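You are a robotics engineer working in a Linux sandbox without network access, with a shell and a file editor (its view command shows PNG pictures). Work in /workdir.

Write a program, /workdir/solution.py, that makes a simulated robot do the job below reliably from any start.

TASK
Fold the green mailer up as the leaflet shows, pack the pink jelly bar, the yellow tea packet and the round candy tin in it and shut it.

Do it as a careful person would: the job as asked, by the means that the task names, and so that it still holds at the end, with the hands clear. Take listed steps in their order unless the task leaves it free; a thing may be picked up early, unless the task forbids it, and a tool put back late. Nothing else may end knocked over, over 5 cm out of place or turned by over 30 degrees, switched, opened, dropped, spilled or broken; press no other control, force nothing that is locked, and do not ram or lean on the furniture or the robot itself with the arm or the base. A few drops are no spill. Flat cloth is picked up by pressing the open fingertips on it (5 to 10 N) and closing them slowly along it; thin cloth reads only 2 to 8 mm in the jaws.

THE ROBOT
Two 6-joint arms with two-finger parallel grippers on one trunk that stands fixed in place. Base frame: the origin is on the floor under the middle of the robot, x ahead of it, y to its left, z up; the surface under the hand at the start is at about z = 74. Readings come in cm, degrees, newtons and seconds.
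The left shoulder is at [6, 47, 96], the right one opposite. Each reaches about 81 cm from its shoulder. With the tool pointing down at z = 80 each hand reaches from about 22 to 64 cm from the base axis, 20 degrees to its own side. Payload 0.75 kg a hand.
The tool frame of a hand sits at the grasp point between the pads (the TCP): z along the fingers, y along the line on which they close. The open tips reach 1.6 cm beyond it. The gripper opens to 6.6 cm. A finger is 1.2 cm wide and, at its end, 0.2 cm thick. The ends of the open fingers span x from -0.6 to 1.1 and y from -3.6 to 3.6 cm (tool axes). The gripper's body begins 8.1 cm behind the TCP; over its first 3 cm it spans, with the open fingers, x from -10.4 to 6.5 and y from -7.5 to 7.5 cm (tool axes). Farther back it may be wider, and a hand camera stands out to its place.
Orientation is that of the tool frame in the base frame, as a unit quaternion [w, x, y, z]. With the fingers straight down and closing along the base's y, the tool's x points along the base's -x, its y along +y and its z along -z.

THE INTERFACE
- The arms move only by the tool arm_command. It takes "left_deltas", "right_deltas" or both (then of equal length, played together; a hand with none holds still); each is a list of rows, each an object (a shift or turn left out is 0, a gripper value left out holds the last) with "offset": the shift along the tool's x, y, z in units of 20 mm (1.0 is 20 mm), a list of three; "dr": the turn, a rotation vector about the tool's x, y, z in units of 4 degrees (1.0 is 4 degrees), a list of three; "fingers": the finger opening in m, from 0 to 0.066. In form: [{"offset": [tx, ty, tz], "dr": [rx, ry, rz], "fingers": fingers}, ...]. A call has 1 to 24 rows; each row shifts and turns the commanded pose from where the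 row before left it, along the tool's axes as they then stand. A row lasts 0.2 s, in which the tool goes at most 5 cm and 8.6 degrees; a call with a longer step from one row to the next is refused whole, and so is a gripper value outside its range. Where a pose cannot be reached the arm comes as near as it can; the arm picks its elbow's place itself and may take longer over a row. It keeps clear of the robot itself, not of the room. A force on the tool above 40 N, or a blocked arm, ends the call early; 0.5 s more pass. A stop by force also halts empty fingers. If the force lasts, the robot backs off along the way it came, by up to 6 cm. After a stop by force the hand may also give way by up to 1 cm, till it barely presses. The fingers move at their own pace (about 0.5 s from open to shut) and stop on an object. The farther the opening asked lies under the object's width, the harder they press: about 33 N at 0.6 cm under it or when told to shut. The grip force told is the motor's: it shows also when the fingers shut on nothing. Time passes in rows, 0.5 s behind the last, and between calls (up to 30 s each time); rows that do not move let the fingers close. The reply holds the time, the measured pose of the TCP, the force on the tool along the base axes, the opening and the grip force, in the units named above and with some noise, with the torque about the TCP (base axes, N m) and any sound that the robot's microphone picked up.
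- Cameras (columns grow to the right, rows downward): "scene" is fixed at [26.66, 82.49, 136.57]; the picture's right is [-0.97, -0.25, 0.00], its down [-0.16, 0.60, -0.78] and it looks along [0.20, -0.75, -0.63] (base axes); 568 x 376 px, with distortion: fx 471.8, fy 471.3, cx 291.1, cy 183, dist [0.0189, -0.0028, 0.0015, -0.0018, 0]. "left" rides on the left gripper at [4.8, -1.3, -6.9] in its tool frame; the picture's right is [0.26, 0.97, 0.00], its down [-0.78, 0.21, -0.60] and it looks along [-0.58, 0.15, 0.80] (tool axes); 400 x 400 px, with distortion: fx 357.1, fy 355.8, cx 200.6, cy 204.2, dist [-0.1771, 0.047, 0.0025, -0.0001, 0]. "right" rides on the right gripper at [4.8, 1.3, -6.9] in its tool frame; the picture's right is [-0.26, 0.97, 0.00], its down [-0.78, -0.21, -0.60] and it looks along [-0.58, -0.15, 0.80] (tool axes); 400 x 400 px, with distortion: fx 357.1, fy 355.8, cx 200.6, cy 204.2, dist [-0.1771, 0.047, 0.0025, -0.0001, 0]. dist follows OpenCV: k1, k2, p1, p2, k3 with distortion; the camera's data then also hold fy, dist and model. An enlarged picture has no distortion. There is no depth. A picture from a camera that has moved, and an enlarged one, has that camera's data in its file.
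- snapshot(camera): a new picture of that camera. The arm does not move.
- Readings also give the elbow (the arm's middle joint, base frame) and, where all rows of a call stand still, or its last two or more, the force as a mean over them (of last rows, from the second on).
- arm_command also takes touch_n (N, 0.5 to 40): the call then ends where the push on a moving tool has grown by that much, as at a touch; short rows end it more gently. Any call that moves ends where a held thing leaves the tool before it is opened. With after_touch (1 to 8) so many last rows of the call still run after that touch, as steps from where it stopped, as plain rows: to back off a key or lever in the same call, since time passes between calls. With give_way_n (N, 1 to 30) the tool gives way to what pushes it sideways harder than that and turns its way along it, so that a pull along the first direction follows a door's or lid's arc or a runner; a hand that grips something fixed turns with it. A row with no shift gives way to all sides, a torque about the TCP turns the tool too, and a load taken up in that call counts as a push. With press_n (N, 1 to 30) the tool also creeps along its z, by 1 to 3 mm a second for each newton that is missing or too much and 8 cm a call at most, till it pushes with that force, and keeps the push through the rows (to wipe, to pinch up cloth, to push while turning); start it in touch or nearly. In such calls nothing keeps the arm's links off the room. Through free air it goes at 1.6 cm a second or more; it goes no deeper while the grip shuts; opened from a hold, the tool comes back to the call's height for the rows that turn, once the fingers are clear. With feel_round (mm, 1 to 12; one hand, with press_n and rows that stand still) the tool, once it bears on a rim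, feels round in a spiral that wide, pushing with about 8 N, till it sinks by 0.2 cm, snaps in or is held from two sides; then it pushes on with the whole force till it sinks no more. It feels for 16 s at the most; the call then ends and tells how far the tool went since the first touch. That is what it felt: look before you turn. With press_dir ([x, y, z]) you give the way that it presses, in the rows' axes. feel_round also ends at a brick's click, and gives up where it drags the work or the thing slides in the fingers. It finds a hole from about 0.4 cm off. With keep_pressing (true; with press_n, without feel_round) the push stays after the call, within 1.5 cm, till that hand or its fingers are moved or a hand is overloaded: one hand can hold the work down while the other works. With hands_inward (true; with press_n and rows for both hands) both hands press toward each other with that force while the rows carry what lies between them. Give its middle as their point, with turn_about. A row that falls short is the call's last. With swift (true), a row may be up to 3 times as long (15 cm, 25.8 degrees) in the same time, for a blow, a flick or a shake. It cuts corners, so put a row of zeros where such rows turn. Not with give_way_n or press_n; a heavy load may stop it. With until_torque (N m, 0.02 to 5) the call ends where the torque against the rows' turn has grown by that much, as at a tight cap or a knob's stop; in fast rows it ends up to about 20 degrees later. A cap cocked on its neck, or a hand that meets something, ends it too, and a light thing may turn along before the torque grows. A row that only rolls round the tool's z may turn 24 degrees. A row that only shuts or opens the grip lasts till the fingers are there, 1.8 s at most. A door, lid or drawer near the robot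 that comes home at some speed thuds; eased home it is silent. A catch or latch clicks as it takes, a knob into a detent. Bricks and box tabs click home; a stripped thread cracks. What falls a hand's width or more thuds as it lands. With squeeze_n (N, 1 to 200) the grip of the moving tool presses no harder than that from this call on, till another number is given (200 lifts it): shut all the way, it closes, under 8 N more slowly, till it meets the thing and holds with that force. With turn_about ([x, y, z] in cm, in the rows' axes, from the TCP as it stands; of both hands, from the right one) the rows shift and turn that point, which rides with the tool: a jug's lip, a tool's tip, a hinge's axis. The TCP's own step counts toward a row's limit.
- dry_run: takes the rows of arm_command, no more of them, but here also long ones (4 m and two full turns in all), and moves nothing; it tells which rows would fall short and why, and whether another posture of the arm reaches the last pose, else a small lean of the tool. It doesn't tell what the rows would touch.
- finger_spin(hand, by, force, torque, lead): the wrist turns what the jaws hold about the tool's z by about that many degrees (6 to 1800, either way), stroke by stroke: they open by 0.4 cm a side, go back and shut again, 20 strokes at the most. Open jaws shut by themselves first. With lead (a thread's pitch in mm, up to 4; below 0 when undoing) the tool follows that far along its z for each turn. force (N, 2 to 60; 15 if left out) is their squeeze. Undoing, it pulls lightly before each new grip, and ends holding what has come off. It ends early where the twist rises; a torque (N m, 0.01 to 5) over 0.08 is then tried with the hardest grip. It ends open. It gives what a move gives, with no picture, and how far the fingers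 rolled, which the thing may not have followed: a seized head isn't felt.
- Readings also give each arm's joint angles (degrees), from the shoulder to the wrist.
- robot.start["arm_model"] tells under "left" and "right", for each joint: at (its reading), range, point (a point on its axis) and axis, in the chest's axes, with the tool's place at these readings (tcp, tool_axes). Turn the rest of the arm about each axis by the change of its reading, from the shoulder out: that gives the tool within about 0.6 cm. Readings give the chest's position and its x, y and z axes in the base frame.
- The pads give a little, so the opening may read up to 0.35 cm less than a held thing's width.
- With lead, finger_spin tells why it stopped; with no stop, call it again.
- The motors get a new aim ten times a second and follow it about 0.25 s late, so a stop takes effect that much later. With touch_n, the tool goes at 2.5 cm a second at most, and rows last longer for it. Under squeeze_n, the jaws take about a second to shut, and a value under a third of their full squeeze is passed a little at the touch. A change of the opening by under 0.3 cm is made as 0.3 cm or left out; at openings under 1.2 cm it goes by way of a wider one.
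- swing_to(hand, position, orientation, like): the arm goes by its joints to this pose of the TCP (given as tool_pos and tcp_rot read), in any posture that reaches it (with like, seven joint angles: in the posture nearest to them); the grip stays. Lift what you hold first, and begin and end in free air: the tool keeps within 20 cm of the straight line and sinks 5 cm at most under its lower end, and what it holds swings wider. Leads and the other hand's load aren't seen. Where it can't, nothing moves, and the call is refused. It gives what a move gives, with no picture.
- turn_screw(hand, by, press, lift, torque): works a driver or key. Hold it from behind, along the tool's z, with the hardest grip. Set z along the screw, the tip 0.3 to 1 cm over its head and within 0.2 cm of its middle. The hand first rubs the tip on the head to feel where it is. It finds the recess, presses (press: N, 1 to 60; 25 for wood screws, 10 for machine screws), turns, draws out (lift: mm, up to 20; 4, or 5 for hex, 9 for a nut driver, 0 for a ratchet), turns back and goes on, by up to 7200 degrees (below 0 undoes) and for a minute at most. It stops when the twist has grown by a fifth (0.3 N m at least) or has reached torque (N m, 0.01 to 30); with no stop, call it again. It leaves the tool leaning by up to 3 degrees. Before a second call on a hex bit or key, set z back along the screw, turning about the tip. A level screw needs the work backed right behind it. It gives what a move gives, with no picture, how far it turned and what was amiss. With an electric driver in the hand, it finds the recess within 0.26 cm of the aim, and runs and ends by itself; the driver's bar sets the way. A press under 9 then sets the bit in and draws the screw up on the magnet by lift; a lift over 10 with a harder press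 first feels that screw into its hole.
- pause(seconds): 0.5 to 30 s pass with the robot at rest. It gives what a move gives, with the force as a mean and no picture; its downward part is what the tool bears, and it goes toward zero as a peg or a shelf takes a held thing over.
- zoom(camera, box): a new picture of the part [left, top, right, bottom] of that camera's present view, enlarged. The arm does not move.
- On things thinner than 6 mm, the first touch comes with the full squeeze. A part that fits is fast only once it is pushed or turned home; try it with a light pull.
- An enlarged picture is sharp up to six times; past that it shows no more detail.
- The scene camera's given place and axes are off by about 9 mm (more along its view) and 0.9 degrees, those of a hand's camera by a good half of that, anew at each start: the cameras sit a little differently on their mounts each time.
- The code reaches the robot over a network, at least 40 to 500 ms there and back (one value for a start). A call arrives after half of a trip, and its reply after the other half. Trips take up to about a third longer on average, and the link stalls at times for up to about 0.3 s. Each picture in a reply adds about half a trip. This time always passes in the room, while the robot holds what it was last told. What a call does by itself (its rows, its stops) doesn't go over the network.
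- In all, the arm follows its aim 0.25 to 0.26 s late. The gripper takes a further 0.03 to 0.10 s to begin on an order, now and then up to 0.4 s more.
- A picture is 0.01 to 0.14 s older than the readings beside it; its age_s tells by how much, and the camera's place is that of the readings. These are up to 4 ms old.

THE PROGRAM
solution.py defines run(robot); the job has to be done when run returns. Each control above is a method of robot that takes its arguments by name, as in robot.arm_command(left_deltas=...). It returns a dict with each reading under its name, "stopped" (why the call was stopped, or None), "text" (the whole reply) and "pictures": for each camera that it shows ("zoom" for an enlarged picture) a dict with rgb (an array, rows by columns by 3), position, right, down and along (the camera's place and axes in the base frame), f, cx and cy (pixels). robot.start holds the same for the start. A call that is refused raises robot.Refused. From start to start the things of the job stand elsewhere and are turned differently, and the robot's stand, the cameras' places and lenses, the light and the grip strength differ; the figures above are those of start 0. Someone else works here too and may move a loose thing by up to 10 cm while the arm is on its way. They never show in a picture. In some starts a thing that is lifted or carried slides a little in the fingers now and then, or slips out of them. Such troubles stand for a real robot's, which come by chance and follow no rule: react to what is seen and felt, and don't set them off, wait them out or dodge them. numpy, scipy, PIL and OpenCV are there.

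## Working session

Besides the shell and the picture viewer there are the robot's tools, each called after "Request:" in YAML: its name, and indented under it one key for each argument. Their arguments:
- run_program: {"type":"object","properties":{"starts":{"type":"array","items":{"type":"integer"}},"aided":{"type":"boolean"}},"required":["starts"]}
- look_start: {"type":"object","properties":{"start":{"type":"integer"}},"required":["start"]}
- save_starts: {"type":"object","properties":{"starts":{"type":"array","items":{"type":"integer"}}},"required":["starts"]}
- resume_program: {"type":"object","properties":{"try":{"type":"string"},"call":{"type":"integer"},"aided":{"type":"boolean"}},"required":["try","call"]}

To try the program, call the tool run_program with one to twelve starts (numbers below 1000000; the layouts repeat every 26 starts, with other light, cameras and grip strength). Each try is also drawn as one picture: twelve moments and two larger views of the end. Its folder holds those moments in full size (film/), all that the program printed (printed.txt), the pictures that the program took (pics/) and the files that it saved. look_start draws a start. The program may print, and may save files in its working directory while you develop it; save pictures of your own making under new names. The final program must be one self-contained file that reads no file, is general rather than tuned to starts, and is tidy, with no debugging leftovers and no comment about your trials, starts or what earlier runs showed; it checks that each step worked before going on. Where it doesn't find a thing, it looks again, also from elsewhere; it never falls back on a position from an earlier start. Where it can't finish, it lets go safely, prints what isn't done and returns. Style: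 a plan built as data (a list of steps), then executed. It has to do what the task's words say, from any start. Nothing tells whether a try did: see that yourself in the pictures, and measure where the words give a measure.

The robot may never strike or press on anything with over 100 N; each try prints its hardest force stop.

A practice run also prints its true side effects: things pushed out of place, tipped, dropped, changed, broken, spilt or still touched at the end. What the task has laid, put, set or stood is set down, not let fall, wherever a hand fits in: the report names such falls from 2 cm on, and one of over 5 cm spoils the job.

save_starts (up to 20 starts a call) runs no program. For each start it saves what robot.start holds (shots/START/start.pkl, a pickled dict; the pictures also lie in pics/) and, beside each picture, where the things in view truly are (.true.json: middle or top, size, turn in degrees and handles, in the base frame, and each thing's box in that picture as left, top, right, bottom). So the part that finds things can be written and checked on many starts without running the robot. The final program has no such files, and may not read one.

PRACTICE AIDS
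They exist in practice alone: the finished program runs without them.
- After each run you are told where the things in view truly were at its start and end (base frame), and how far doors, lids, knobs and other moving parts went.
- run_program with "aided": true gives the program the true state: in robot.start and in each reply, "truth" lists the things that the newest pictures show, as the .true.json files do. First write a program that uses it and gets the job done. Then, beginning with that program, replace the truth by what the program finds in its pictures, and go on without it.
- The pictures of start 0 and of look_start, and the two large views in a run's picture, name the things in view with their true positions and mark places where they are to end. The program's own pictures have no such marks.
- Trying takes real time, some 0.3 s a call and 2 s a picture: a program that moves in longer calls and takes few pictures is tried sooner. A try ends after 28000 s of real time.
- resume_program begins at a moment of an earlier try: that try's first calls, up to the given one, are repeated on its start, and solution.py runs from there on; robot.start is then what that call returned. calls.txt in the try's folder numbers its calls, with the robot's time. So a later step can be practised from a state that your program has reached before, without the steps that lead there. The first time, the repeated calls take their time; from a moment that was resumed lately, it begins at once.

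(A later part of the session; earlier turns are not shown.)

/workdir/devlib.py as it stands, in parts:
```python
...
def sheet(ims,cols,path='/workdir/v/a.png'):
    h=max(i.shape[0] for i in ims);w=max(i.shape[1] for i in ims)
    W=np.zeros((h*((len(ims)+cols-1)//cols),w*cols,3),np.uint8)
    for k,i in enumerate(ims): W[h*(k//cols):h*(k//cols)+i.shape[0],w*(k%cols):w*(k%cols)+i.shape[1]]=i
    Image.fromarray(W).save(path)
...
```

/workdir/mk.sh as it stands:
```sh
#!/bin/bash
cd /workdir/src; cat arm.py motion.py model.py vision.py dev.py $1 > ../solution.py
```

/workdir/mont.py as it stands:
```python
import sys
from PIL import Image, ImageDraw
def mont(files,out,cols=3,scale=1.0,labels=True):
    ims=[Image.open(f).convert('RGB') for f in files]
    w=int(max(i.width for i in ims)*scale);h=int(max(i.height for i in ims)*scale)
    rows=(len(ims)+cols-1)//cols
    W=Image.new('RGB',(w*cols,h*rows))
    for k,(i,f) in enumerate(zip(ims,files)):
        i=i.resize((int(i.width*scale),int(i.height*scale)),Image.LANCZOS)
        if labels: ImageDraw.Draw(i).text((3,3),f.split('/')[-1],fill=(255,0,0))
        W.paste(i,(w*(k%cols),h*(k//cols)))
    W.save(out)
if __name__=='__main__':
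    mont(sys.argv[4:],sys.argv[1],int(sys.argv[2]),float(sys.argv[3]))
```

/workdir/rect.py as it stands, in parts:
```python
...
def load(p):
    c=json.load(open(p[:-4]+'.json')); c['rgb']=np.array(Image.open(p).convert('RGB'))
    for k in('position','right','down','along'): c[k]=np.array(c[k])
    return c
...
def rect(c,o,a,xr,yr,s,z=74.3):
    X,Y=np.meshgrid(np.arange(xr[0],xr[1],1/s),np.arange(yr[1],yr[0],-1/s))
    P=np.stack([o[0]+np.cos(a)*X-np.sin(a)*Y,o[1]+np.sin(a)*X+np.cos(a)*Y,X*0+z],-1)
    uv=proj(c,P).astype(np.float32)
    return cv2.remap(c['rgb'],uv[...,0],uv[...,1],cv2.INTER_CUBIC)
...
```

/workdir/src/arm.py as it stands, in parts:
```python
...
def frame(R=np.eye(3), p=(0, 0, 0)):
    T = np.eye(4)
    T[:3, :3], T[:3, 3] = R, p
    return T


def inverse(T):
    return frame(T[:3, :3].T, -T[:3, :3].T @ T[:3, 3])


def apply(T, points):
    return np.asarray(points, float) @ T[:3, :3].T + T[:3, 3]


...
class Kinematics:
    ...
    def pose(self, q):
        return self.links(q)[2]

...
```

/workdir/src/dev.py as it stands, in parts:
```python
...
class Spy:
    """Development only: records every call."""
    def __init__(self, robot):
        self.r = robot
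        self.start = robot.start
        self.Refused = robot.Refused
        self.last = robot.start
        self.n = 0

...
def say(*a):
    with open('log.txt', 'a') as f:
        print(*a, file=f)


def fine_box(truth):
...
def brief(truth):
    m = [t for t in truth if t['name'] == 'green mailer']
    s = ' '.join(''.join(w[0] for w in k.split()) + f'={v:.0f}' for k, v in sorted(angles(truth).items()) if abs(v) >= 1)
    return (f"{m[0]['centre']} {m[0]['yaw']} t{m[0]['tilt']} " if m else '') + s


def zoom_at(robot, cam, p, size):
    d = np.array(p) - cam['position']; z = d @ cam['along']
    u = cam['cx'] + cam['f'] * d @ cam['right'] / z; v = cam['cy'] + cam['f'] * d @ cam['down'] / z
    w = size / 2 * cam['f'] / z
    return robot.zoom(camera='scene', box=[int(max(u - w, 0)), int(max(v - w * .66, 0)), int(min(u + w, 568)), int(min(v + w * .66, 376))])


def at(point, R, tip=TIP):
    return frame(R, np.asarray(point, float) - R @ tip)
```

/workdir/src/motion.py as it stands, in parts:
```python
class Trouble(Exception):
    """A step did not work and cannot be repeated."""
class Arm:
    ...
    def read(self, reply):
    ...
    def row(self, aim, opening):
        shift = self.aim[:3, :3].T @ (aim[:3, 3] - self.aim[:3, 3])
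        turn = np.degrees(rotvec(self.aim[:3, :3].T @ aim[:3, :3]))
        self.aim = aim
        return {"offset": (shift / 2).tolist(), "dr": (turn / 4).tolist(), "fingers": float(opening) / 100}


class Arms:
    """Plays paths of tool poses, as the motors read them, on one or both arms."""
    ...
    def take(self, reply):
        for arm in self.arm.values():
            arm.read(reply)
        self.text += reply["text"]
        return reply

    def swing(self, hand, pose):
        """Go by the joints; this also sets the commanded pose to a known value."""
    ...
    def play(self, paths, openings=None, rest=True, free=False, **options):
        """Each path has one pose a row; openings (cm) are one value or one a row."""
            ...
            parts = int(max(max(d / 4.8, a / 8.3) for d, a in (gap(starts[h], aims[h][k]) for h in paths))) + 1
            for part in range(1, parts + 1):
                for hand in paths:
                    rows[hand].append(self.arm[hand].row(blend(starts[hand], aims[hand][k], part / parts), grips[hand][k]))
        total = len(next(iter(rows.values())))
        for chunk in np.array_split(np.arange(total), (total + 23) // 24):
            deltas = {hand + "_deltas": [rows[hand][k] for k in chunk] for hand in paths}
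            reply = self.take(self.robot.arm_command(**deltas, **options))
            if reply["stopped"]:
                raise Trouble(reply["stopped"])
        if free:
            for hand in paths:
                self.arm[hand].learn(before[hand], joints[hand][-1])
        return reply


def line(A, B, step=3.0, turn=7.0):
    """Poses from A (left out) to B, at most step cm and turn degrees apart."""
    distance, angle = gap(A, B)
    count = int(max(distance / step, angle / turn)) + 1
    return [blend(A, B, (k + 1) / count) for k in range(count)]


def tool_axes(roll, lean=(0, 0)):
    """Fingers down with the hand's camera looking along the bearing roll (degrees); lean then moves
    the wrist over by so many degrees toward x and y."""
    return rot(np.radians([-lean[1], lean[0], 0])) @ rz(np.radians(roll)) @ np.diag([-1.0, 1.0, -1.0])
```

```bash
cd /workdir && cat > src/x_4.py <<'E'
import time

def run(robot):
    np.set_printoptions(precision=2, suppress=True, linewidth=160)
    robot = Spy(robot)
    A = Arms(robot)
    cam = robot.start['pictures']['scene']
    A['left'].offset = np.radians([-0.2, -0.6, 0.6, 0.3, -0.2, 1.9])
    t0 = time.time()
    h = 'left'
    S = {'B': fine_box(robot.start['truth'])}
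    def go(poses, opening=None, step=1.0, turn=6, **kw):
        cur = A[h].true; path = []
        for T in poses:
            T = S['B'] @ T; path += line(cur, T, step, turn); cur = T
        A.play({h: path}, {h: opening} if opening is not None else None, **kw)
        log()
    def log(tag=''):
        w = A[h].width / 2; T = inverse(fine_box(robot.last['truth'])) @ A[h].true
        say(robot.n, robot.last['time'], round(time.time() - t0), tag, 'piv', apply(T, [0.25, w + .2, 1.6]), 'rear', apply(T, [0.25, -w, 1.6]), 'w', A[h].width, robot.last['left_gripper_force'], A[h].force, brief(robot.last['truth']))
    def P(d, tau, w, z): return at([-5.15 + d, 3.5, z], tool_axes(-90, (tau, 0)), np.array([0.25, w / 2 + 0.2, 1.6]))
    def grip(w, n=1, **kw):
        A[h].opening = w
        A.take(robot.arm_command(left_deltas=[{'fingers': w / 100}] * n, **kw)); log('grip')
    A.swing(h, S['B'] @ P(0.75, -2, 6.6, 4))
    for d, top, t1 in ((0.75, 55, -2), (1.4, 52, 0), (2.3, 42, 0), (4.6, 42, 0)):
        S['B'] = fine_box(robot.last['truth'])
        go([P(d, t1, 6.6, 1.3)], 6.6, step=2, turn=8)
        go([P(d, t1, 6.6, -0.5)], step=0.6)
        grip(0, squeeze_n=5)
        w = A[h].width
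        if top > 50:
            go([P(d - (6.6 - w) / 2, t, w, -0.5) for t in np.linspace(t1, top, 12)[1:]], turn=9)
        else:
            go([P(d - (6.6 - w) / 2, t, w * (1 - t / top), -0.5) for t in np.linspace(t1, top, 12)[1:]], turn=9)
        zoom_at(robot, cam, apply(S['B'], [-5, 3, 2]), 30)
        w = A[h].width
        grip(6.6, squeeze_n=200)
        go([P(d, top, 6.6, 1.5), P(d, 0, 6.6, 1.5)], step=2, turn=8)
    zoom_at(robot, cam, apply(S['B'], [-5, 3, 2]), 30)
E
./mk.sh x_4.py
```

```text
(no output)
```

Request:
run_program:
  starts: [6]
  aided: true

```text
start 6: the program crashed; ended at 70 s after 28 calls; force stops 0; side effects: gift is still touched; picture: runs/010_start6/film.png
truly, at the start (base frame, cm): green mailer middle [32.1, 3.1, 74.1], turned -98.0 degrees; pink jelly bar middle [38.9, -23.8, 75.8], turned -78.0 degrees; green mailer inside top [32.5, 3.0, 74.3], turned -98.0 degrees; yellow tea packet middle [46.3, -22.3, 75.8], turned -78.0 degrees; round candy tin middle [30.6, -25.5, 75.8], turned -78.0 degrees; preserves board middle [38.3, -24.0, 74.4], turned -78.0 degrees; green mailer back wall middle [40.1, 2.0, 74.1], turned to -0.0 degrees (shut 90.0, open 0.0); green mailer left back ear middle [41.3, 12.1, 74.1], turned to 0.0 degrees (shut 90.0, open 0.0); green mailer front wall middle [24.2, 4.2, 74.1], turned to -0.0 degrees (shut 90.0, open 0.0); green mailer left outer wall middle [33.6, 14.2, 74.1], turned to -0.0 degrees (shut 90.0, open 0.0); green mailer right inner wall middle [29.7, -14.4, 74.1], turned to -0.0 degrees (shut 90.0, open 0.0); green mailer right back ear middle [38.5, -8.1, 74.1], turned to 0.0 degrees (shut 90.0, open 0.0); green mailer right outer wall middle [30.6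, -8.1, 74.1], turned to -0.0 degrees (shut 90.0, open 0.0); green mailer lid middle [47.9, 0.9, 74.1], turned to -0.0 degrees (shut 90.0, open 0.0); green mailer left wall top middle [34.1, 17.4, 74.1], turned to -0.0 degrees (shut 90.0, open 0.0); green mailer left front ear middle [25.7, 14.3, 74.1], turned to -0.0 degrees (shut 90.0, open 0.0)
truly, at the end (base frame, cm): green mailer middle [37.4, 1.1, 74.1], turned -100.0 degrees; pink jelly bar middle [39.4, -25.6, 75.8], turned -81.0 degrees; green mailer inside top [37.8, 1.0, 74.3], turned -100.0 degrees; yellow tea packet middle [46.9, -24.3, 75.8], turned -80.0 degrees; round candy tin middle [31.1, -26.9, 75.8], turned -81.0 degrees; green mailer front wall middle [29.5, 2.5, 74.2], turned to 0.8 degrees (shut 90.0, open 0.0); green mailer left front ear middle [31.4, 12.6, 74.2], turned to 1.1 degrees (shut 90.0, open 0.0); green mailer left outer wall middle [39.4, 12.2, 74.2], turned to 0.9 degrees (shut 90.0, open 0.0); green mailer left wall top middle [39.9, 15.4, 74.2], turned to -0.0 degrees (shut 90.0, open 0.0); green mailer back wall middle [45.3, -0.3, 74.2], turned to 0.1 degrees (shut 90.0, open 0.0); green mailer right front ear middle [27.8, -7.6, 74.2], turned to 0.8 degrees (shut 90.0, open 0.0); green mailer left back ear middle [47.0, 9.8, 74.2], turned to 0.5 degrees (shut 90.0, open 0.0); green mailer left inner wall middle [40.5, 18.5, 74.3], turned to -0.1 degrees (shut 90.0, open 0.0); green mailer right outer wall middle [35.4, -10.0, 74.2], turned to 1.4 degrees (shut 90.0, open 0.0); green mailer right back ear middle [43.3, -10.4, 74.2], turned to 0.7 degrees (shut 90.0, open 0.0); green mailer lid middle [53.1, -1.7, 74.2], turned to -0.1 degrees (shut 90.0, open 0.0)
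truly, parts that move: green mailer back wall turns from 90 (shut) to 0 (open) degrees: -0 at the start, -0.1 to 0.1 on the way, 0.1 at the end; green mailer left back ear turns from 90 (shut) to 0 (open) degrees: 0 at the start, 0 to 0.5 on the way, 0.5 at the end; green mailer front wall turns from 90 (shut) to 0 (open) degrees: -0 at the start, -0.7 to 0.8 on the way, 0.8 at the end; green mailer left outer wall turns from 90 (shut) to 0 (open) degrees: -0 at the start, -0.2 to 0.9 on the way, 0.9 at the end; green mailer right inner wall turns from 90 (shut) to 0 (open) degrees: -0 at the start, -0 to -0 on the way, -0 at the end; green mailer right back ear turns from 90 (shut) to 0 (open) degrees: 0 at the start, 0 to 0.7 on the way, 0.7 at the end; green mailer right outer wall turns from 90 (shut) to 0 (open) degrees: -0 at the start, -0.1 to 1.4 on the way, 1.4 at the end; green mailer lid turns from 90 (shut) to 0 (open) degrees: -0 at the start, -0.1 to -0 on the way, -0.1 at the end
Traceback (most recent call last):
  File "solution.py", line 593, in run
    go([P(d, top, 6.6, 1.5), P(d, 0, 6.6, 1.5)], step=2, turn=8)
    ~~^^^^^^^^^^^^^^^^^^^^^^^^^^^^^^^^^^^^^^^^^^^^^^^^^^^^^^^^^^
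  File "solution.py", line 570, in go
    A.play({h: path}, {h: opening} if opening is not None else None, **kw)
    ~~~~~~^^^^^^^^^^^^^^^^^^^^^^^^^^^^^^^^^^^^^^^^^^^^^^^^^^^^^^^^^^^^^^^^
  File "solution.py", line 214, in play
    raise Trouble(f"the {hand} hand does not reach")
<run_path>.Trouble: the left hand does not reach
```

```bash
cd /workdir && cat runs/010_start6/log.txt | cut -c1-220; python3 mont.py v/a.png 2 0.9 runs/010_start6/pics/*zoom.png
```

```text
2 3.6 3  piv [-4.37  3.41  1.2 ] rear [-11.16   3.41   0.96] w 6.59 0.0 [-3.7  4.5  1.1] [32.1, 3.1, 74.1] -98.0 t0 
3 4.5 5  piv [-4.25  3.22  1.22] rear [-11.03   3.21   0.95] w 6.59 0.1 [ 1.3 -3.9  4.8] [32.1, 3.1, 74.1] -98.0 t0 
4 9.8 10 grip piv [-7.57  3.32  0.99] rear [-7.77  3.31  0.98] w 0.0 5.9 [-0.1 -0.4  5. ] [32.1, 3.1, 74.1] -98.0 t0 
5 13.5 14  piv [-7.5   3.46  1.26] rear [-7.62  3.46  1.42] w 0.0 6.2 [-2.4  3.5  7. ] [32.1, 3.0, 74.1] -98.0 t0 
7 15.6 18 grip piv [-6.59  3.32  0.34] rear [-10.37   3.34   5.75] w 6.4 0.1 [-12.7  13.2  17.1] [32.8, 2.5, 74.2] -98.0 t0 
8 18.6 21  piv [-7.35  3.33  2.49] rear [-14.14   3.23   2.51] w 6.59 0.1 [-0.2  0.7 -4.3] [35.0, 2.8, 74.2] -98.0 t0 
9 20.4 23  piv [-3.78  3.53  2.6 ] rear [-10.57   3.51   2.62] w 6.59 0.0 [-5.   7.6  0.6] [35.0, 2.8, 74.2] -98.0 t0 
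10 22.8 26  piv [-3.66  3.73  0.76] rear [-10.45   3.73   0.77] w 6.59 0.0 [-5.4 10.6  1.8] [35.0, 2.8, 74.2] -98.0 t0 
11 27.5 31 grip piv [-6.97  3.61  0.77] rear [-7.25  3.6   0.77] w 0.08 0.0 [-3.9  5.6  0.2] [35.0, 2.8, 74.2] -98.0 t0 
12 31.2 34  piv [-6.94  3.62  0.79] rear [-7.11  3.62  1.01] w 0.08 0.1 [-16.9  16.9   4.7] [35.0, 2.8, 74.2] -98.0 t0 
14 33.7 37 grip piv [-5.35  3.06  0.4 ] rear [-9.52  3.12  5.49] w 6.38 0.1 [ 1.7 -3.5 16.7] [35.4, 2.5, 74.2] -99.0 t0 lfe=1
15 36.8 40  piv [-4.37  3.91  2.65] rear [-11.16   3.85   2.55] w 6.59 0.1 [ 0.1  0.3 -4.5] [35.4, 2.5, 74.2] -99.0 t0 lfe=1
16 38.5 41  piv [-2.92  3.55  2.72] rear [-9.71  3.49  2.61] w 6.59 0.1 [-5.6  8.9  0.2] [35.4, 2.5, 74.2] -99.0 t0 lfe=1
17 41.0 44  piv [-2.79  3.49  1.01] rear [-9.58  3.45  0.88] w 6.59 0.1 [-3.6  6.4 -0.1] [35.4, 2.5, 74.2] -99.0 t0 lfe=1
18 45.9 47 grip piv [-6.01  3.48  0.94] rear [-6.21  3.48  0.94] w 0.0 6.9 [-2.4  3.9  0.8] [35.4, 2.5, 74.2] -99.0 t0 lfe=1
19 49.5 50  piv [-6.04  3.6   0.98] rear [-6.2   3.59  1.11] w 0.0 6.7 [-15.7  17.7   4.7] [35.4, 2.5, 74.2] -99.0 t0 lfe=1
21 52.1 54 grip piv [-4.89  3.53  0.44] rear [-9.83  3.49  4.75] w 6.36 0.0 [-9.8  9.6 14.4] [36.3, 1.9, 74.2] -99.0 t0 lfe=1 row=1
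22 55.0 58  piv [-4.01  4.1   2.57] rear [-10.78   4.04   2.46] w 6.57 0.0 [ 1.2 -3.2 -6. ] [36.3, 1.9, 74.2] -99.0 t0 lfe=1 row=1
23 56.8 59  piv [-0.55  3.64  2.64] rear [-7.32  3.6   2.57] w 6.57 0.0 [ 3.  -5.7 -0.1] [36.3, 1.9, 74.2] -99.0 t0 lfe=1 row=1
24 59.3 61  piv [-0.36  3.48  1.2 ] rear [-7.13  3.43  1.07] w 6.57 0.1 [ 0.8 -2.   0.5] [36.3, 1.9, 74.2] -99.0 t0 lfe=1 row=1
25 64.2 66 grip piv [-3.64  3.59  1.05] rear [-3.84  3.58  1.05] w 0.0 8.8 [ 2.5 -2.3 -0.1] [36.3, 1.9, 74.2] -99.0 t0 lfe=1 row=1
26 67.9 69  piv [-4.03  3.74  0.82] rear [-4.19  3.74  0.95] w 0.0 9.4 [ 7.2 -7.5  0.1] [36.3, 1.9, 74.2] -99.0 t0 lfe=1 row=1
28 69.9 73 grip piv [-3.15  3.75  0.45] rear [-8.25  3.65  4.58] w 6.36 0.0 [-6.7  4.4 14.8] [37.4, 1.1, 74.1] -100.0 t0 lfe=1 row=1 rwt=1
```

View /workdir/v/a.png

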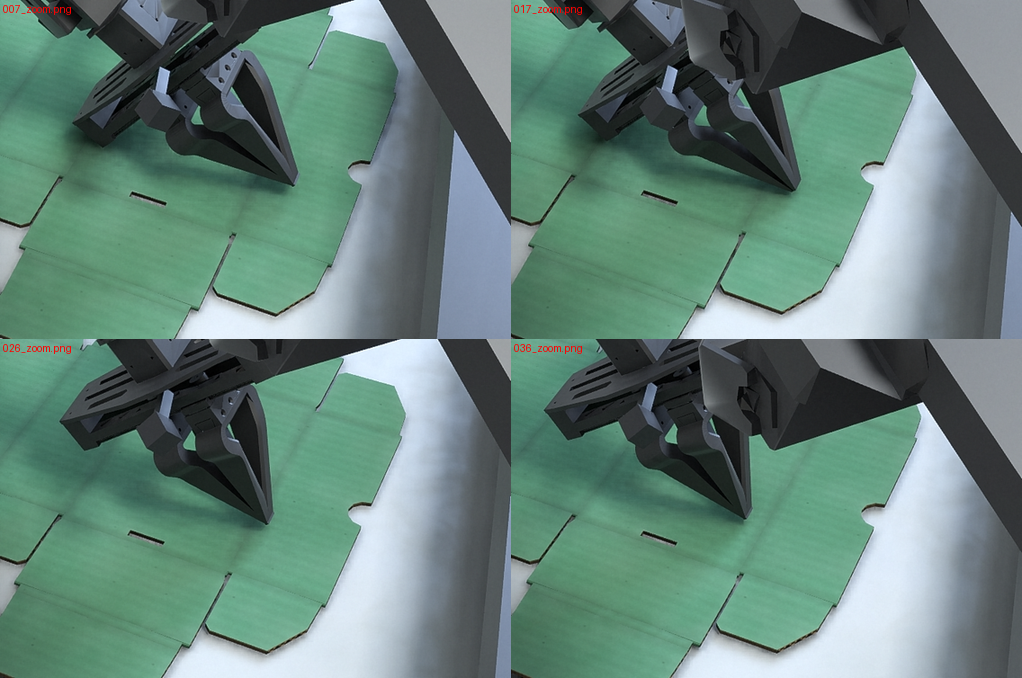

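```bash
cd /workdir && cat runs/010_start6/calls.txt | head -5 | cut -c1-400; python3 - <<'E'
s=open('src/dev.py').read()
s=s.replace("""            self.last = r
""","""            if name != 'dry_run': self.last = r
            with open('text.txt', 'a') as f: print('---', self.n, name, {k: (len(v) if k.endswith('deltas') else v) for k, v in kw.items()}, r.get('stopped'), '\\n' + r['text'], file=f)
""")
open('src/dev.py','w').write(s)
E
cat > src/x_5.py <<'E'
def run(robot):
    np.set_printoptions(precision=2, suppress=True, linewidth=160)
    robot = Spy(robot)
    A = Arms(robot)
    h = 'left'
    T0 = at([34, 12, 90], tool_axes(-90))
    A.swing(h, T0)
    def dry(poses):
        a = A[h]; keep = a.aim
        rows = [a.row(T, 6.6) for T in poses]; a.aim = keep
        r = robot.dry_run(left_deltas=rows)
        say(poses[0][:3, 3], poses[-1][:3, 3], {k: v for k, v in r.items() if k not in ('pictures', 'truth', 'text')}, r['text'][:700])
    for y in (0, 25):
        dry([at([x, y, 74.3], tool_axes(-90)) for x in np.arange(30, 20, -0.5)])
    dry([at([20, 10, z], tool_axes(-90)) for z in np.arange(82, 72, -0.5)])
    dry([at([x, 10, 74.3], tool_axes(0)) for x in np.arange(30, 20, -0.5)])
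    dry([at([x, 10, 74.3], tool_axes(0, (0, 45))) for x in np.arange(30, 20, -0.5)])
    dry([at([12, 10, z], tool_axes(0)) for z in np.arange(92, 80, -0.5)])
    A.play({h: line(A[h].pose, at([30, 5, 76], tool_axes(-90)))})
    A.play({h: line(A[h].pose, at([20, 5, 75], tool_axes(-90)), 1)})
    A.play({h: line(A[h].pose, at([30, 5, 80], tool_axes(-90)), 1)})
    say(A[h].pose[:3, 3])
E
./mk.sh x_5.py
```

```text
1 2.1 s swing_to
2 3.6 s arm_command
3 4.5 s arm_command
4 9.8 s arm_command
5 13.5 s arm_command
```

Request:
run_program:
  starts: [0]

```text
start 0: the program ran to its end; ended at 13 s after 10 calls; force stops 0; side effects: none; picture: runs/011_start0/film.png
truly, at the start (base frame, cm): green mailer middle [44.8, 21.1, 74.1], turned -78.0 degrees; pink jelly bar middle [45.3, -14.3, 75.8], turned -87.0 degrees; green mailer inside top [45.2, 21.1, 74.3], turned -78.0 degrees; yellow tea packet middle [52.9, -13.9, 75.8], turned -87.0 degrees; round candy tin middle [36.9, -14.7, 75.8], turned -87.0 degrees; green mailer front wall middle [37.0, 19.3, 74.1], turned to -0.0 degrees (shut 90.0, open 0.0); green mailer left front ear middle [34.9, 29.3, 74.1], turned to -0.0 degrees (shut 90.0, open 0.0); green mailer left outer wall middle [42.4, 32.0, 74.1], turned to -0.0 degrees (shut 90.0, open 0.0); green mailer left wall top middle [41.7, 35.2, 74.1], turned to -0.0 degrees (shut 90.0, open 0.0); preserves board middle [44.7, -14.3, 74.4], turned -87.0 degrees; green mailer left inner wall middle [41.0, 38.3, 74.1], turned to -0.0 degrees (shut 90.0, open 0.0); green mailer back wall middle [52.7, 22.8, 74.1], turned to -0.0 degrees (shut 90.0, open 0.0); green mailer left back ear middle [50.3, 32.8, 74.1], turned to 0.0 degrees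 (shut 90.0, open 0.0); green mailer right front ear middle [39.3, 9.3, 74.1], turned to -0.0 degrees (shut 90.0, open 0.0); green mailer right outer wall middle [47.2, 10.1, 74.1], turned to -0.0 degrees (shut 90.0, open 0.0); green mailer right wall top middle [47.9, 6.9, 74.1], turned to -0.0 degrees (shut 90.0, open 0.0)
truly, at the end (base frame, cm): green mailer middle [44.8, 21.1, 74.1], turned -78.0 degrees; pink jelly bar middle [45.3, -14.3, 75.8], turned -87.0 degrees; green mailer inside top [45.2, 21.1, 74.3], turned -78.0 degrees; yellow tea packet middle [52.9, -13.9, 75.8], turned -87.0 degrees; round candy tin middle [36.9, -14.7, 75.8], turned -87.0 degrees; green mailer right front ear middle [39.3, 9.3, 74.1], turned to -0.0 degrees (shut 90.0, open 0.0); green mailer right wall top middle [47.9, 6.9, 74.1], turned to -0.0 degrees (shut 90.0, open 0.0); green mailer right outer wall middle [47.2, 10.1, 74.1], turned to -0.0 degrees (shut 90.0, open 0.0); green mailer right inner wall middle [48.6, 3.8, 74.1], turned to -0.0 degrees (shut 90.0, open 0.0); green mailer front wall middle [37.0, 19.3, 74.1], turned to -0.0 degrees (shut 90.0, open 0.0); preserves board middle [44.7, -14.3, 74.4], turned -87.0 degrees; green mailer right back ear middle [54.7, 12.8, 74.1], turned to 0.0 degrees (shut 90.0, open 0.0); green mailer left front ear middle [34.9, 29.3, 74.1], turned to -0.0 degrees (shut 90.0, open 0.0); green mailer back wall middle [52.7, 22.8, 74.1], turned to -0.0 degrees (shut 90.0, open 0.0); green mailer left outer wall middle [42.4, 32.0, 74.1], turned to -0.0 degrees (shut 90.0, open 0.0); green mailer right lid wing middle [62.4, 15.4, 74.1], turned to 0.0 degrees (shut 90.0, open 0.0)
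truly, parts that move: green mailer front wall turns from 90 (shut) to 0 (open) degrees: -0 at the start, -0 to -0 on the way, -0 at the end; green mailer left front ear turns from 90 (shut) to 0 (open) degrees: -0 at the start, -0 to -0 on the way, -0 at the end; green mailer left outer wall turns from 90 (shut) to 0 (open) degrees: -0 at the start, -0 to -0 on the way, -0 at the end; green mailer left wall top turns from 90 (shut) to 0 (open) degrees: -0 at the start, -0 to -0 on the way, -0 at the end; green mailer left inner wall turns from 90 (shut) to 0 (open) degrees: -0 at the start, -0 to -0 on the way, -0 at the end; green mailer back wall turns from 90 (shut) to 0 (open) degrees: -0 at the start, -0 to -0 on the way, -0 at the end; green mailer left back ear turns from 90 (shut) to 0 (open) degrees: 0 at the start, 0 to 0 on the way, 0 at the end; green mailer right front ear turns from 90 (shut) to 0 (open) degrees: -0 at the start, -0 to -0 on the way, -0 at the end
```

```bash
cd /workdir && cat runs/011_start0/log.txt | cut -c1-900; tail -52 runs/011_start0/text.txt | cut -c1-400 | grep -v 'right_\|chest'
```

```text
[30.   -0.25 75.9 ] [20.5  -0.25 75.9 ] {'stopped': None, 'left hand would fall short': "row 11, 12, 13, 14, 15, 16, 17, 18, 19, 20 (row 11: the arm would meet the robot's body; short by 0.3 cm and 0.0 degrees; no clear posture reaches the last pose from here)"} left hand would fall short: row 11, 12, 13, 14, 15, 16, 17, 18, 19, 20 (row 11: the arm would meet the robot's body; short by 0.3 cm and 0.0 degrees; no clear posture reaches the last pose from here)
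[30.   24.75 75.9 ] [20.5  24.75 75.9 ] {'stopped': None, 'left hand would fall short': "row 11, 12, 13, 14, 15, 16, 17, 18, 19, 20 (row 11: the arm would meet the robot's body; short by 0.3 cm and 0.0 degrees; no clear posture reaches the last pose from here)"} left hand would fall short: row 11, 12, 13, 14, 15, 16, 17, 18, 19, 20 (row 11: the arm would meet the robot's body; short by 0.3 cm and 0.0 degrees; no clear posture reaches the last pose from here)
[20.    9.75 83.6 ] [20.    9.75 74.1 ] {'stopped': None, 'left hand would fall short': "row 1, 2, 3, 4, 5, 6, 7, 8, 9, 10, 11, 12, 13, 14, 15, 16, 17, 18, 19, 20 (row 1: the arm would meet the robot's body; short by 1.8 cm and 0.0 degrees; no clear posture reaches the last pose from here)"} left hand would fall short: row 1, 2, 3, 4, 5, 6, 7, 8, 9, 10, 11, 12, 13, 14, 15, 16, 17, 18, 19, 20 (row 1: the arm would meet the robot's body; short by 1.8 cm and 0.0 degrees; no clear posture reaches the last pose from here)
[30.25 10.   75.9 ] [20.75 10.   75.9 ] {'stopped': None, 'left hand would fall short': "row 15, 16, 17, 18, 19, 20 (row 15: the arm would meet the robot's body; short by 0.5 cm and 0.0 degrees; no clear posture reaches the last pose from here; it does with the tool turned by [-11.0, 11.0, 0.0] degrees about the base axes)"} left hand would fall short: row 15, 16, 17, 18, 19, 20 (row 15: the arm would meet the robot's body; short by 0.5 cm and 0.0 degrees; no clear posture reaches the last pose from here; it does with the tool turned by [-11.0, 11.0, 0.0] degrees about the base axes)
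[30.25 11.13 75.43] [20.75 11.13 75.43] {'stopped': None, 'left hand would fall short': "row 14, 15, 16, 17, 18, 19, 20 (row 14: the arm would meet the robot's body; short by 0.6 cm and 0.0 degrees; no clear posture reaches the last pose from here; it does with the tool turned by [0.0, 21.0, -21.0] degrees about the base axes)"} left hand would fall short: row 14, 15, 16, 17, 18, 19, 20 (row 14: the arm would meet the robot's body; short by 0.6 cm and 0.0 degrees; no clear posture reaches the last pose from here; it does with the tool turned by [0.0, 21.0, -21.0] degrees about the base axes)
[12.25 10.   93.6 ] [12.25 10.   82.1 ] {'stopped': None, 'left hand would fall short': "row 19, 20, 21, 22, 23, 24 (row 19: the arm would meet the robot's body; short by 0.8 cm and 0.0 degrees; no clear posture reaches the last pose from here)"} left hand would fall short: row 19, 20, 21, 22, 23, 24 (row 19: the arm would meet the robot's body; short by 0.8 cm and 0.0 degrees; no clear posture reaches the last pose from here)
[33.81  4.42 83.43]
left joints allow a turn about the tool's z of: [140.0, -200.0]
--- 9 arm_command {'left_deltas': 14} None 
time: 9.1
left_tool_pos: [23.75, 4.81, 76.71]
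left_tcp_rot: [-0.004, 0.708, 0.706, 0.003]
left_force: [7.7, -15.1, -5.9]
left_wrist_torque: [0.4, 0.1, -0.09]
left_gripper_width: 6.61
left_gripper_force: 0.0
left_joint angles: [67.3, 37.8, 0.0, 92.5, -0.3, 50.3, -22.7]
left_elbow: [14.91, 25.7, 116.1]
left hand out of reach, approached as far as the arm can: row 8 (row 8: the arm would meet the robot's body; short by 0.9 cm and 0.0 degrees)
left joints allow a turn about the tool's z of: [0.0, 0.0]
--- 10 arm_command {'left_deltas': 12} None 
time: 12.4
left_tool_pos: [33.81, 4.42, 83.43]
left_tcp_rot: [0.012, 0.706, 0.708, -0.004]
left_force: [-3.7, 3.3, 2.0]
left_wrist_torque: [0.07, -0.06, 0.0]
left_gripper_width: 6.61
left_gripper_force: 0.0
left_joint angles: [56.8, 37.9, 0.0, 77.0, 0.1, 63.6, -33.2]
left_elbow: [18.71, 27.71, 116.01]
left joints allow a turn about the tool's z of: [140.0, -200.0]
```

```bash
cd /workdir
cat > t_top.py <<'E'
from devlib import *
import rect
ims=[]
for s in range(26):
    c=rect.load(f'shots/{s}/pics/000_scene.png')
    im=rect.rect(c,(0,0),0,(12,88),(-30,55),2.9,74.0).copy()
    for x in range(20,88,10):
        cv2.line(im,(int((x-12)*2.9),0),(int((x-12)*2.9),6),(255,0,0),1)
    cv2.line(im,(int((60-12)*2.9),0),(int((60-12)*2.9),300),(255,255,0),1)
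    cv2.line(im,(int((17.8-12)*2.9),0),(int((17.8-12)*2.9),300),(255,0,0),1)
    cv2.putText(im,str(s),(20,20),0,0.6,(255,0,0),2)
    ims.append(im)
sheet(ims,7)
E
python3 t_top.py
```

```text
(no output)
```

View /workdir/v/a.png

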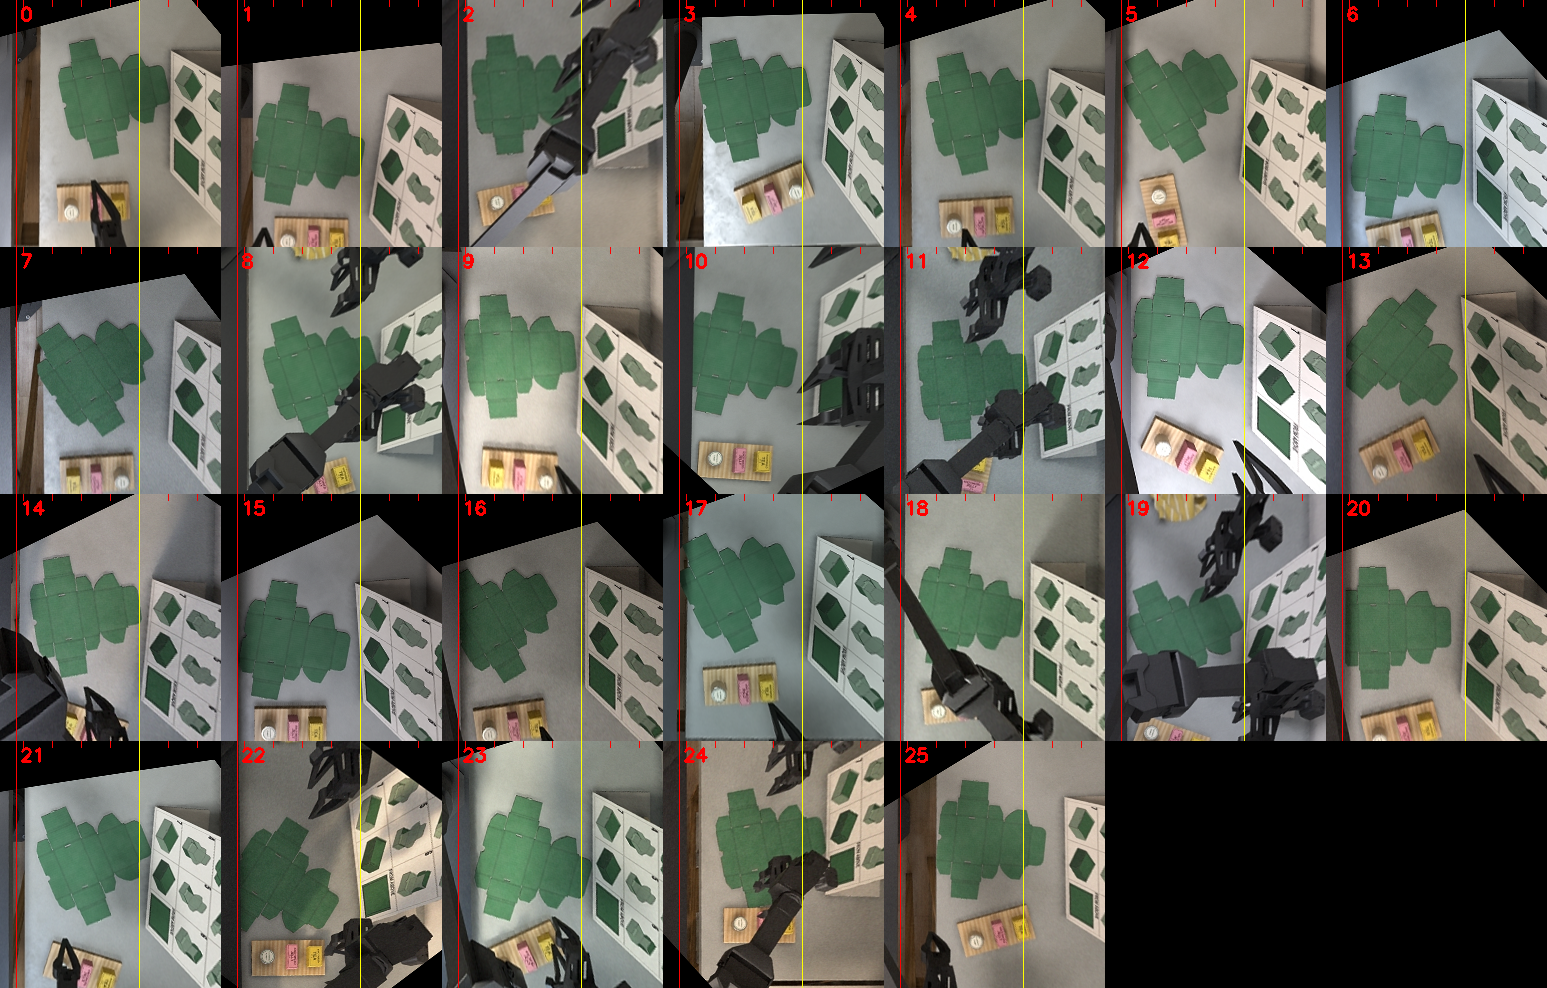

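```bash
cd /workdir && python3 - <<'E'
s=open('src/motion.py').read()
s=s.replace("""            if reply["stopped"]:
                raise Trouble(reply["stopped"])""","""            if reply["stopped"] or "out of reach" in reply["text"]:
                raise Trouble(reply["stopped"] or "a hand fell short")""")
open('src/motion.py','w').write(s)
s=open('src/x_4.py').read()
s=s.replace("""    A.swing(h, S['B'] @ P(0.75, -2, 6.6, 4))
""","""    A.swing(h, S['B'] @ P(9, 0, 6.6, 3))
    go([P(9, 0, 6.6, 1.3), P(9, 0, 6.6, -0.4)], step=0.8)
    go([frame(p=(3, 2, 0)) @ P(9, 0, 6.6, -0.4)], step=0.8)
    go([frame(p=(3, 2, 0)) @ P(9, 0, 6.6, 1.5)], step=0.8)
""")
open('src/x_4.py','w').write(s)
E
./mk.sh x_4.py
```

```text
(no output)
```

Request:
run_program:
  starts: [6]
  aided: true

```text
start 6: the program ran to its end; ended at 81 s after 33 calls; force stops 1, the hardest at 40 N; side effects: none; picture: runs/012_start6/film.png
truly, at the start (base frame, cm): green mailer middle [32.1, 3.1, 74.1], turned -98.0 degrees; pink jelly bar middle [38.9, -23.8, 75.8], turned -78.0 degrees; green mailer inside top [32.5, 3.0, 74.3], turned -98.0 degrees; yellow tea packet middle [46.3, -22.3, 75.8], turned -78.0 degrees; round candy tin middle [30.6, -25.5, 75.8], turned -78.0 degrees; preserves board middle [38.3, -24.0, 74.4], turned -78.0 degrees; green mailer back wall middle [40.1, 2.0, 74.1], turned to -0.0 degrees (shut 90.0, open 0.0); green mailer left back ear middle [41.3, 12.1, 74.1], turned to 0.0 degrees (shut 90.0, open 0.0); green mailer front wall middle [24.2, 4.2, 74.1], turned to -0.0 degrees (shut 90.0, open 0.0); green mailer left outer wall middle [33.6, 14.2, 74.1], turned to -0.0 degrees (shut 90.0, open 0.0); green mailer right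 inner wall middle [29.7, -14.4, 74.1], turned to -0.0 degrees (shut 90.0, open 0.0); green mailer right back ear middle [38.5, -8.1, 74.1], turned to 0.0 degrees (shut 90.0, open 0.0); green mailer right outer wall middle [30.6, -8.1, 74.1], turned to -0.0 degrees (shut 90.0, open 0.0); green mailer lid middle [47.9, 0.9, 74.1], turned to -0.0 degrees (shut 90.0, open 0.0); green mailer left wall top middle [34.1, 17.4, 74.1], turned to -0.0 degrees (shut 90.0, open 0.0); green mailer left front ear middle [25.7, 14.3, 74.1], turned to -0.0 degrees (shut 90.0, open 0.0)
truly, at the end (base frame, cm): green mailer middle [36.4, 2.4, 74.2], turned -100.0 degrees; pink jelly bar middle [39.0, -24.3, 75.8], turned -79.0 degrees; green mailer inside top [36.8, 2.3, 74.3], turned -100.0 degrees; yellow tea packet middle [46.4, -22.8, 75.8], turned -79.0 degrees; round candy tin middle [30.7, -25.9, 75.8], turned -79.0 degrees; green mailer front wall middle [28.5, 3.7, 74.4], turned to 5.7 degrees (shut 90.0, open 0.0); green mailer left front ear middle [30.3, 13.8, 74.5], turned to 1.0 degrees (shut 90.0, open 0.0); green mailer left outer wall middle [38.3, 13.4, 74.2], turned to 0.5 degrees (shut 90.0, open 0.0); green mailer left wall top middle [38.9, 16.6, 74.2], turned to 0.1 degrees (shut 90.0, open 0.0); green mailer right front ear middle [26.8, -6.4, 74.4], turned to 0.6 degrees (shut 90.0, open 0.0); green mailer back wall middle [44.3, 1.0, 74.3], turned to 2.4 degrees (shut 90.0, open 0.0); green mailer right outer wall middle [34.4, -8.7, 74.2], turned to 0.7 degrees (shut 90.0, open 0.0); green mailer left back ear middle [45.9, 11.1, 74.3], turned to 0.2 degrees (shut 90.0, open 0.0); green mailer left inner wall middle [39.4, 19.7, 74.3], turned to 0.1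 degrees (shut 90.0, open 0.0); green mailer right back ear middle [42.4, -9.1, 74.3], turned to 0.3 degrees (shut 90.0, open 0.0); green mailer right inner wall middle [33.3, -15.0, 74.4], turned to 0.7 degrees (shut 90.0, open 0.0)
truly, parts that move: green mailer back wall turns from 90 (shut) to 0 (open) degrees: -0 at the start, -0.5 to 3.2 on the way, 2.4 at the end; green mailer left back ear turns from 90 (shut) to 0 (open) degrees: 0 at the start, 0 to 0.2 on the way, 0.2 at the end; green mailer front wall turns from 90 (shut) to 0 (open) degrees: -0 at the start, -0 to 7.3 on the way, 5.7 at the end; green mailer left outer wall turns from 90 (shut) to 0 (open) degrees: -0 at the start, -0 to 0.7 on the way, 0.5 at the end; green mailer right inner wall turns from 90 (shut) to 0 (open) degrees: -0 at the start, -0 to 0.7 on the way, 0.7 at the end; green mailer right back ear turns from 90 (shut) to 0 (open) degrees: 0 at the start, 0 to 0.3 on the way, 0.3 at the end; green mailer right outer wall turns from 90 (shut) to 0 (open) degrees: -0 at the start, -0.1 to 0.8 on the way, 0.7 at the end; green mailer lid turns from 90 (shut) to 0 (open) degrees: -0 at the start, -0 to -0 on the way, 0 at the end
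```

```bash
cd /workdir && cat runs/012_start6/log.txt | cut -c1-200; python3 mont.py v/a.png 3 0.8 runs/012_start6/pics/*zoom.png
```

```text
2 4.6 5  piv [3.78 3.64 0.52] rear [-2.97  3.59  0.47] w 6.55 0.0 [-11.3  14.   12.7] [32.3, 2.9, 74.1] -98.0 t0 
3 6.9 9  piv [4.3  3.98 0.51] rear [-2.47  3.91  0.48] w 6.57 0.1 [-4.7 -0.9 10.7] [34.4, 3.5, 74.1] -99.0 t0 
4 8.6 12  piv [4.67 4.99 1.21] rear [-2.12  4.8   1.22] w 6.59 0.0 [ 2.  -1.6 -4.9] [34.4, 3.6, 74.1] -99.0 t0 
5 11.1 13  piv [-4.51  3.68  0.79] rear [-11.3    3.69   0.58] w 6.59 0.0 [ 1.9 -1.6 -4.7] [34.4, 3.6, 74.1] -99.0 t0 
6 13.0 16  piv [-4.28  3.49  0.49] rear [-11.07   3.49   0.16] w 6.59 0.0 [-6.6 15.3 15.1] [34.6, 3.5, 74.1] -99.0 t0 
7 18.7 26 grip piv [-4.47  3.49  0.5 ] rear [-11.     3.51   0.18] w 6.34 5.9 [-4.1  7.  14. ] [34.7, 3.4, 74.1] -98.0 t0 
8 22.5 32  piv [-5.43  3.72  0.99] rear [-6.99  3.73  3.14] w 2.46 0.0 [ 9.6 -9.4 -1.4] [34.2, 3.6, 74.2] -98.0 t0 fw=4
10 24.1 35 grip piv [-4.85  3.64  0.38] rear [-8.71  3.66  5.83] w 6.47 0.0 [-16.   15.4  12.3] [34.6, 3.4, 74.2] -98.0 t0 fw=5
11 27.1 39  piv [-5.25  3.62  1.2 ] rear [-12.02   3.67   1.14] w 6.57 0.0 [ 6.4 -9.4 -3.5] [35.1, 3.6, 74.2] -98.0 t0 fw=7
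12 28.7 40  piv [-3.83  3.63  1.33] rear [-10.6    3.62   1.23] w 6.57 0.0 [-5.3  9.7  0.9] [35.1, 3.6, 74.2] -98.0 t0 fw=7
13 30.6 43  piv [-3.58  3.34  0.63] rear [-10.37   3.39   0.47] w 6.59 1.3 [-5.7 10.5 14.7] [35.2, 3.4, 74.4] -98.0 t3 fw=2
14 36.3 50 grip piv [-5.81  3.43  0.55] rear [-10.34   3.46   0.46] w 4.33 2.9 [-5.1  3.7 16. ] [35.9, 3.1, 74.5] -98.0 t3 fw=3
15 39.8 55  piv [-6.29  3.65  1.03] rear [-6.41  3.65  1.18] w 0.0 4.3 [-0.2  1.3  1.7] [35.1, 3.6, 74.2] -99.0 t0 fw=4
17 41.4 57 grip piv [-5.16  3.42  0.32] rear [-9.24  3.36  5.46] w 6.36 0.1 [-7.3  5.3 17.9] [35.8, 3.1, 74.2] -99.0 t0 bw=2 fw=4
18 44.5 63  piv [-4.21  3.72  1.09] rear [-11.     3.84   1.04] w 6.59 0.1 [  8.1 -13.   -6.3] [35.4, 3.6, 74.2] -98.0 t0 fw=5
19 46.0 64  piv [-2.84  3.72  1.33] rear [-9.63  3.71  1.26] w 6.59 0.0 [-4.9  8.2  1.3] [35.4, 3.6, 74.2] -98.0 t0 fw=5
20 48.1 67  piv [-2.59  3.46  0.6 ] rear [-9.38  3.47  0.45] w 6.59 0.2 [-8.8 16.1 14.9] [35.4, 3.6, 74.3] -98.0 t2 fw=2
21 53.8 77 grip piv [-5.39  3.48  0.51] rear [-9.25  3.49  0.44] w 3.67 3.2 [-6.4  4.9 13.8] [36.3, 3.0, 74.5] -98.0 t3 fw=3
22 57.5 83  piv [-5.37  3.4   0.4 ] rear [-5.52  3.4   0.54] w 0.0 25.8 [-17.5  14.8  10.9] [36.1, 3.0, 74.4] -99.0 t3 fw=4
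24 58.8 86 grip piv [-5.14  3.35  0.57] rear [-7.6   3.31  2.75] w 3.09 0.1 [ 3.6 -4.2  2.1] [36.7, 2.5, 74.5] -100.0 t1 bw=3 fw=5 lfe=1
25 61.7 90  piv [-4.18  3.45  3.39] rear [-10.95   3.23   3.39] w 6.57 0.0 [ 1.1 -0.7 -6. ] [36.0, 2.7, 74.2] -99.0 t0 bw=1 fw=6 lfe=1
26 63.8 93  piv [-1.12  2.63  3.53] rear [-7.89  2.65  3.54] w 6.57 0.0 [-2.8  3.6  2.5] [36.0, 2.7, 74.2] -99.0 t0 bw=1 fw=6 lfe=1
27 66.5 95  piv [-0.98  2.82  1.57] rear [-7.75  2.87  1.56] w 6.57 0.1 [-7.3 11.7  0.6] [36.0, 2.7, 74.2] -99.0 t0 bw=1 fw=6 lfe=1
28 71.4 98 grip piv [-4.33  2.74  1.59] rear [-4.53  2.74  1.59] w 0.0 8.0 [-1.2 -0.3  1.1] [36.0, 2.7, 74.2] -99.0 t0 bw=1 fw=6 lfe=1
29 75.3 101  piv [-4.24  2.65  1.91] rear [-4.39  2.65  2.05] w 0.0 8.4 [-20.6  22.    5.7] [36.0, 2.7, 74.2] -99.0 t0 bw=1 fw=6 lfe=1
31 77.7 104 grip piv [-2.5   2.62  0.47] rear [-7.41  2.68  4.88] w 6.4 0.0 [ 3.7 -4.7  7.1] [36.4, 2.4, 74.1] -100.0 t0 bw=3 fw=6 lfe=1
32 80.8 109  piv [-1.61  3.03  3.23] rear [-8.37  2.96  3.26] w 6.57 0.1 [  6.5 -10.7  -4.3] [36.4, 2.4, 74.2] -100.0 t0 bw=2 fw=6 lfe=1
```

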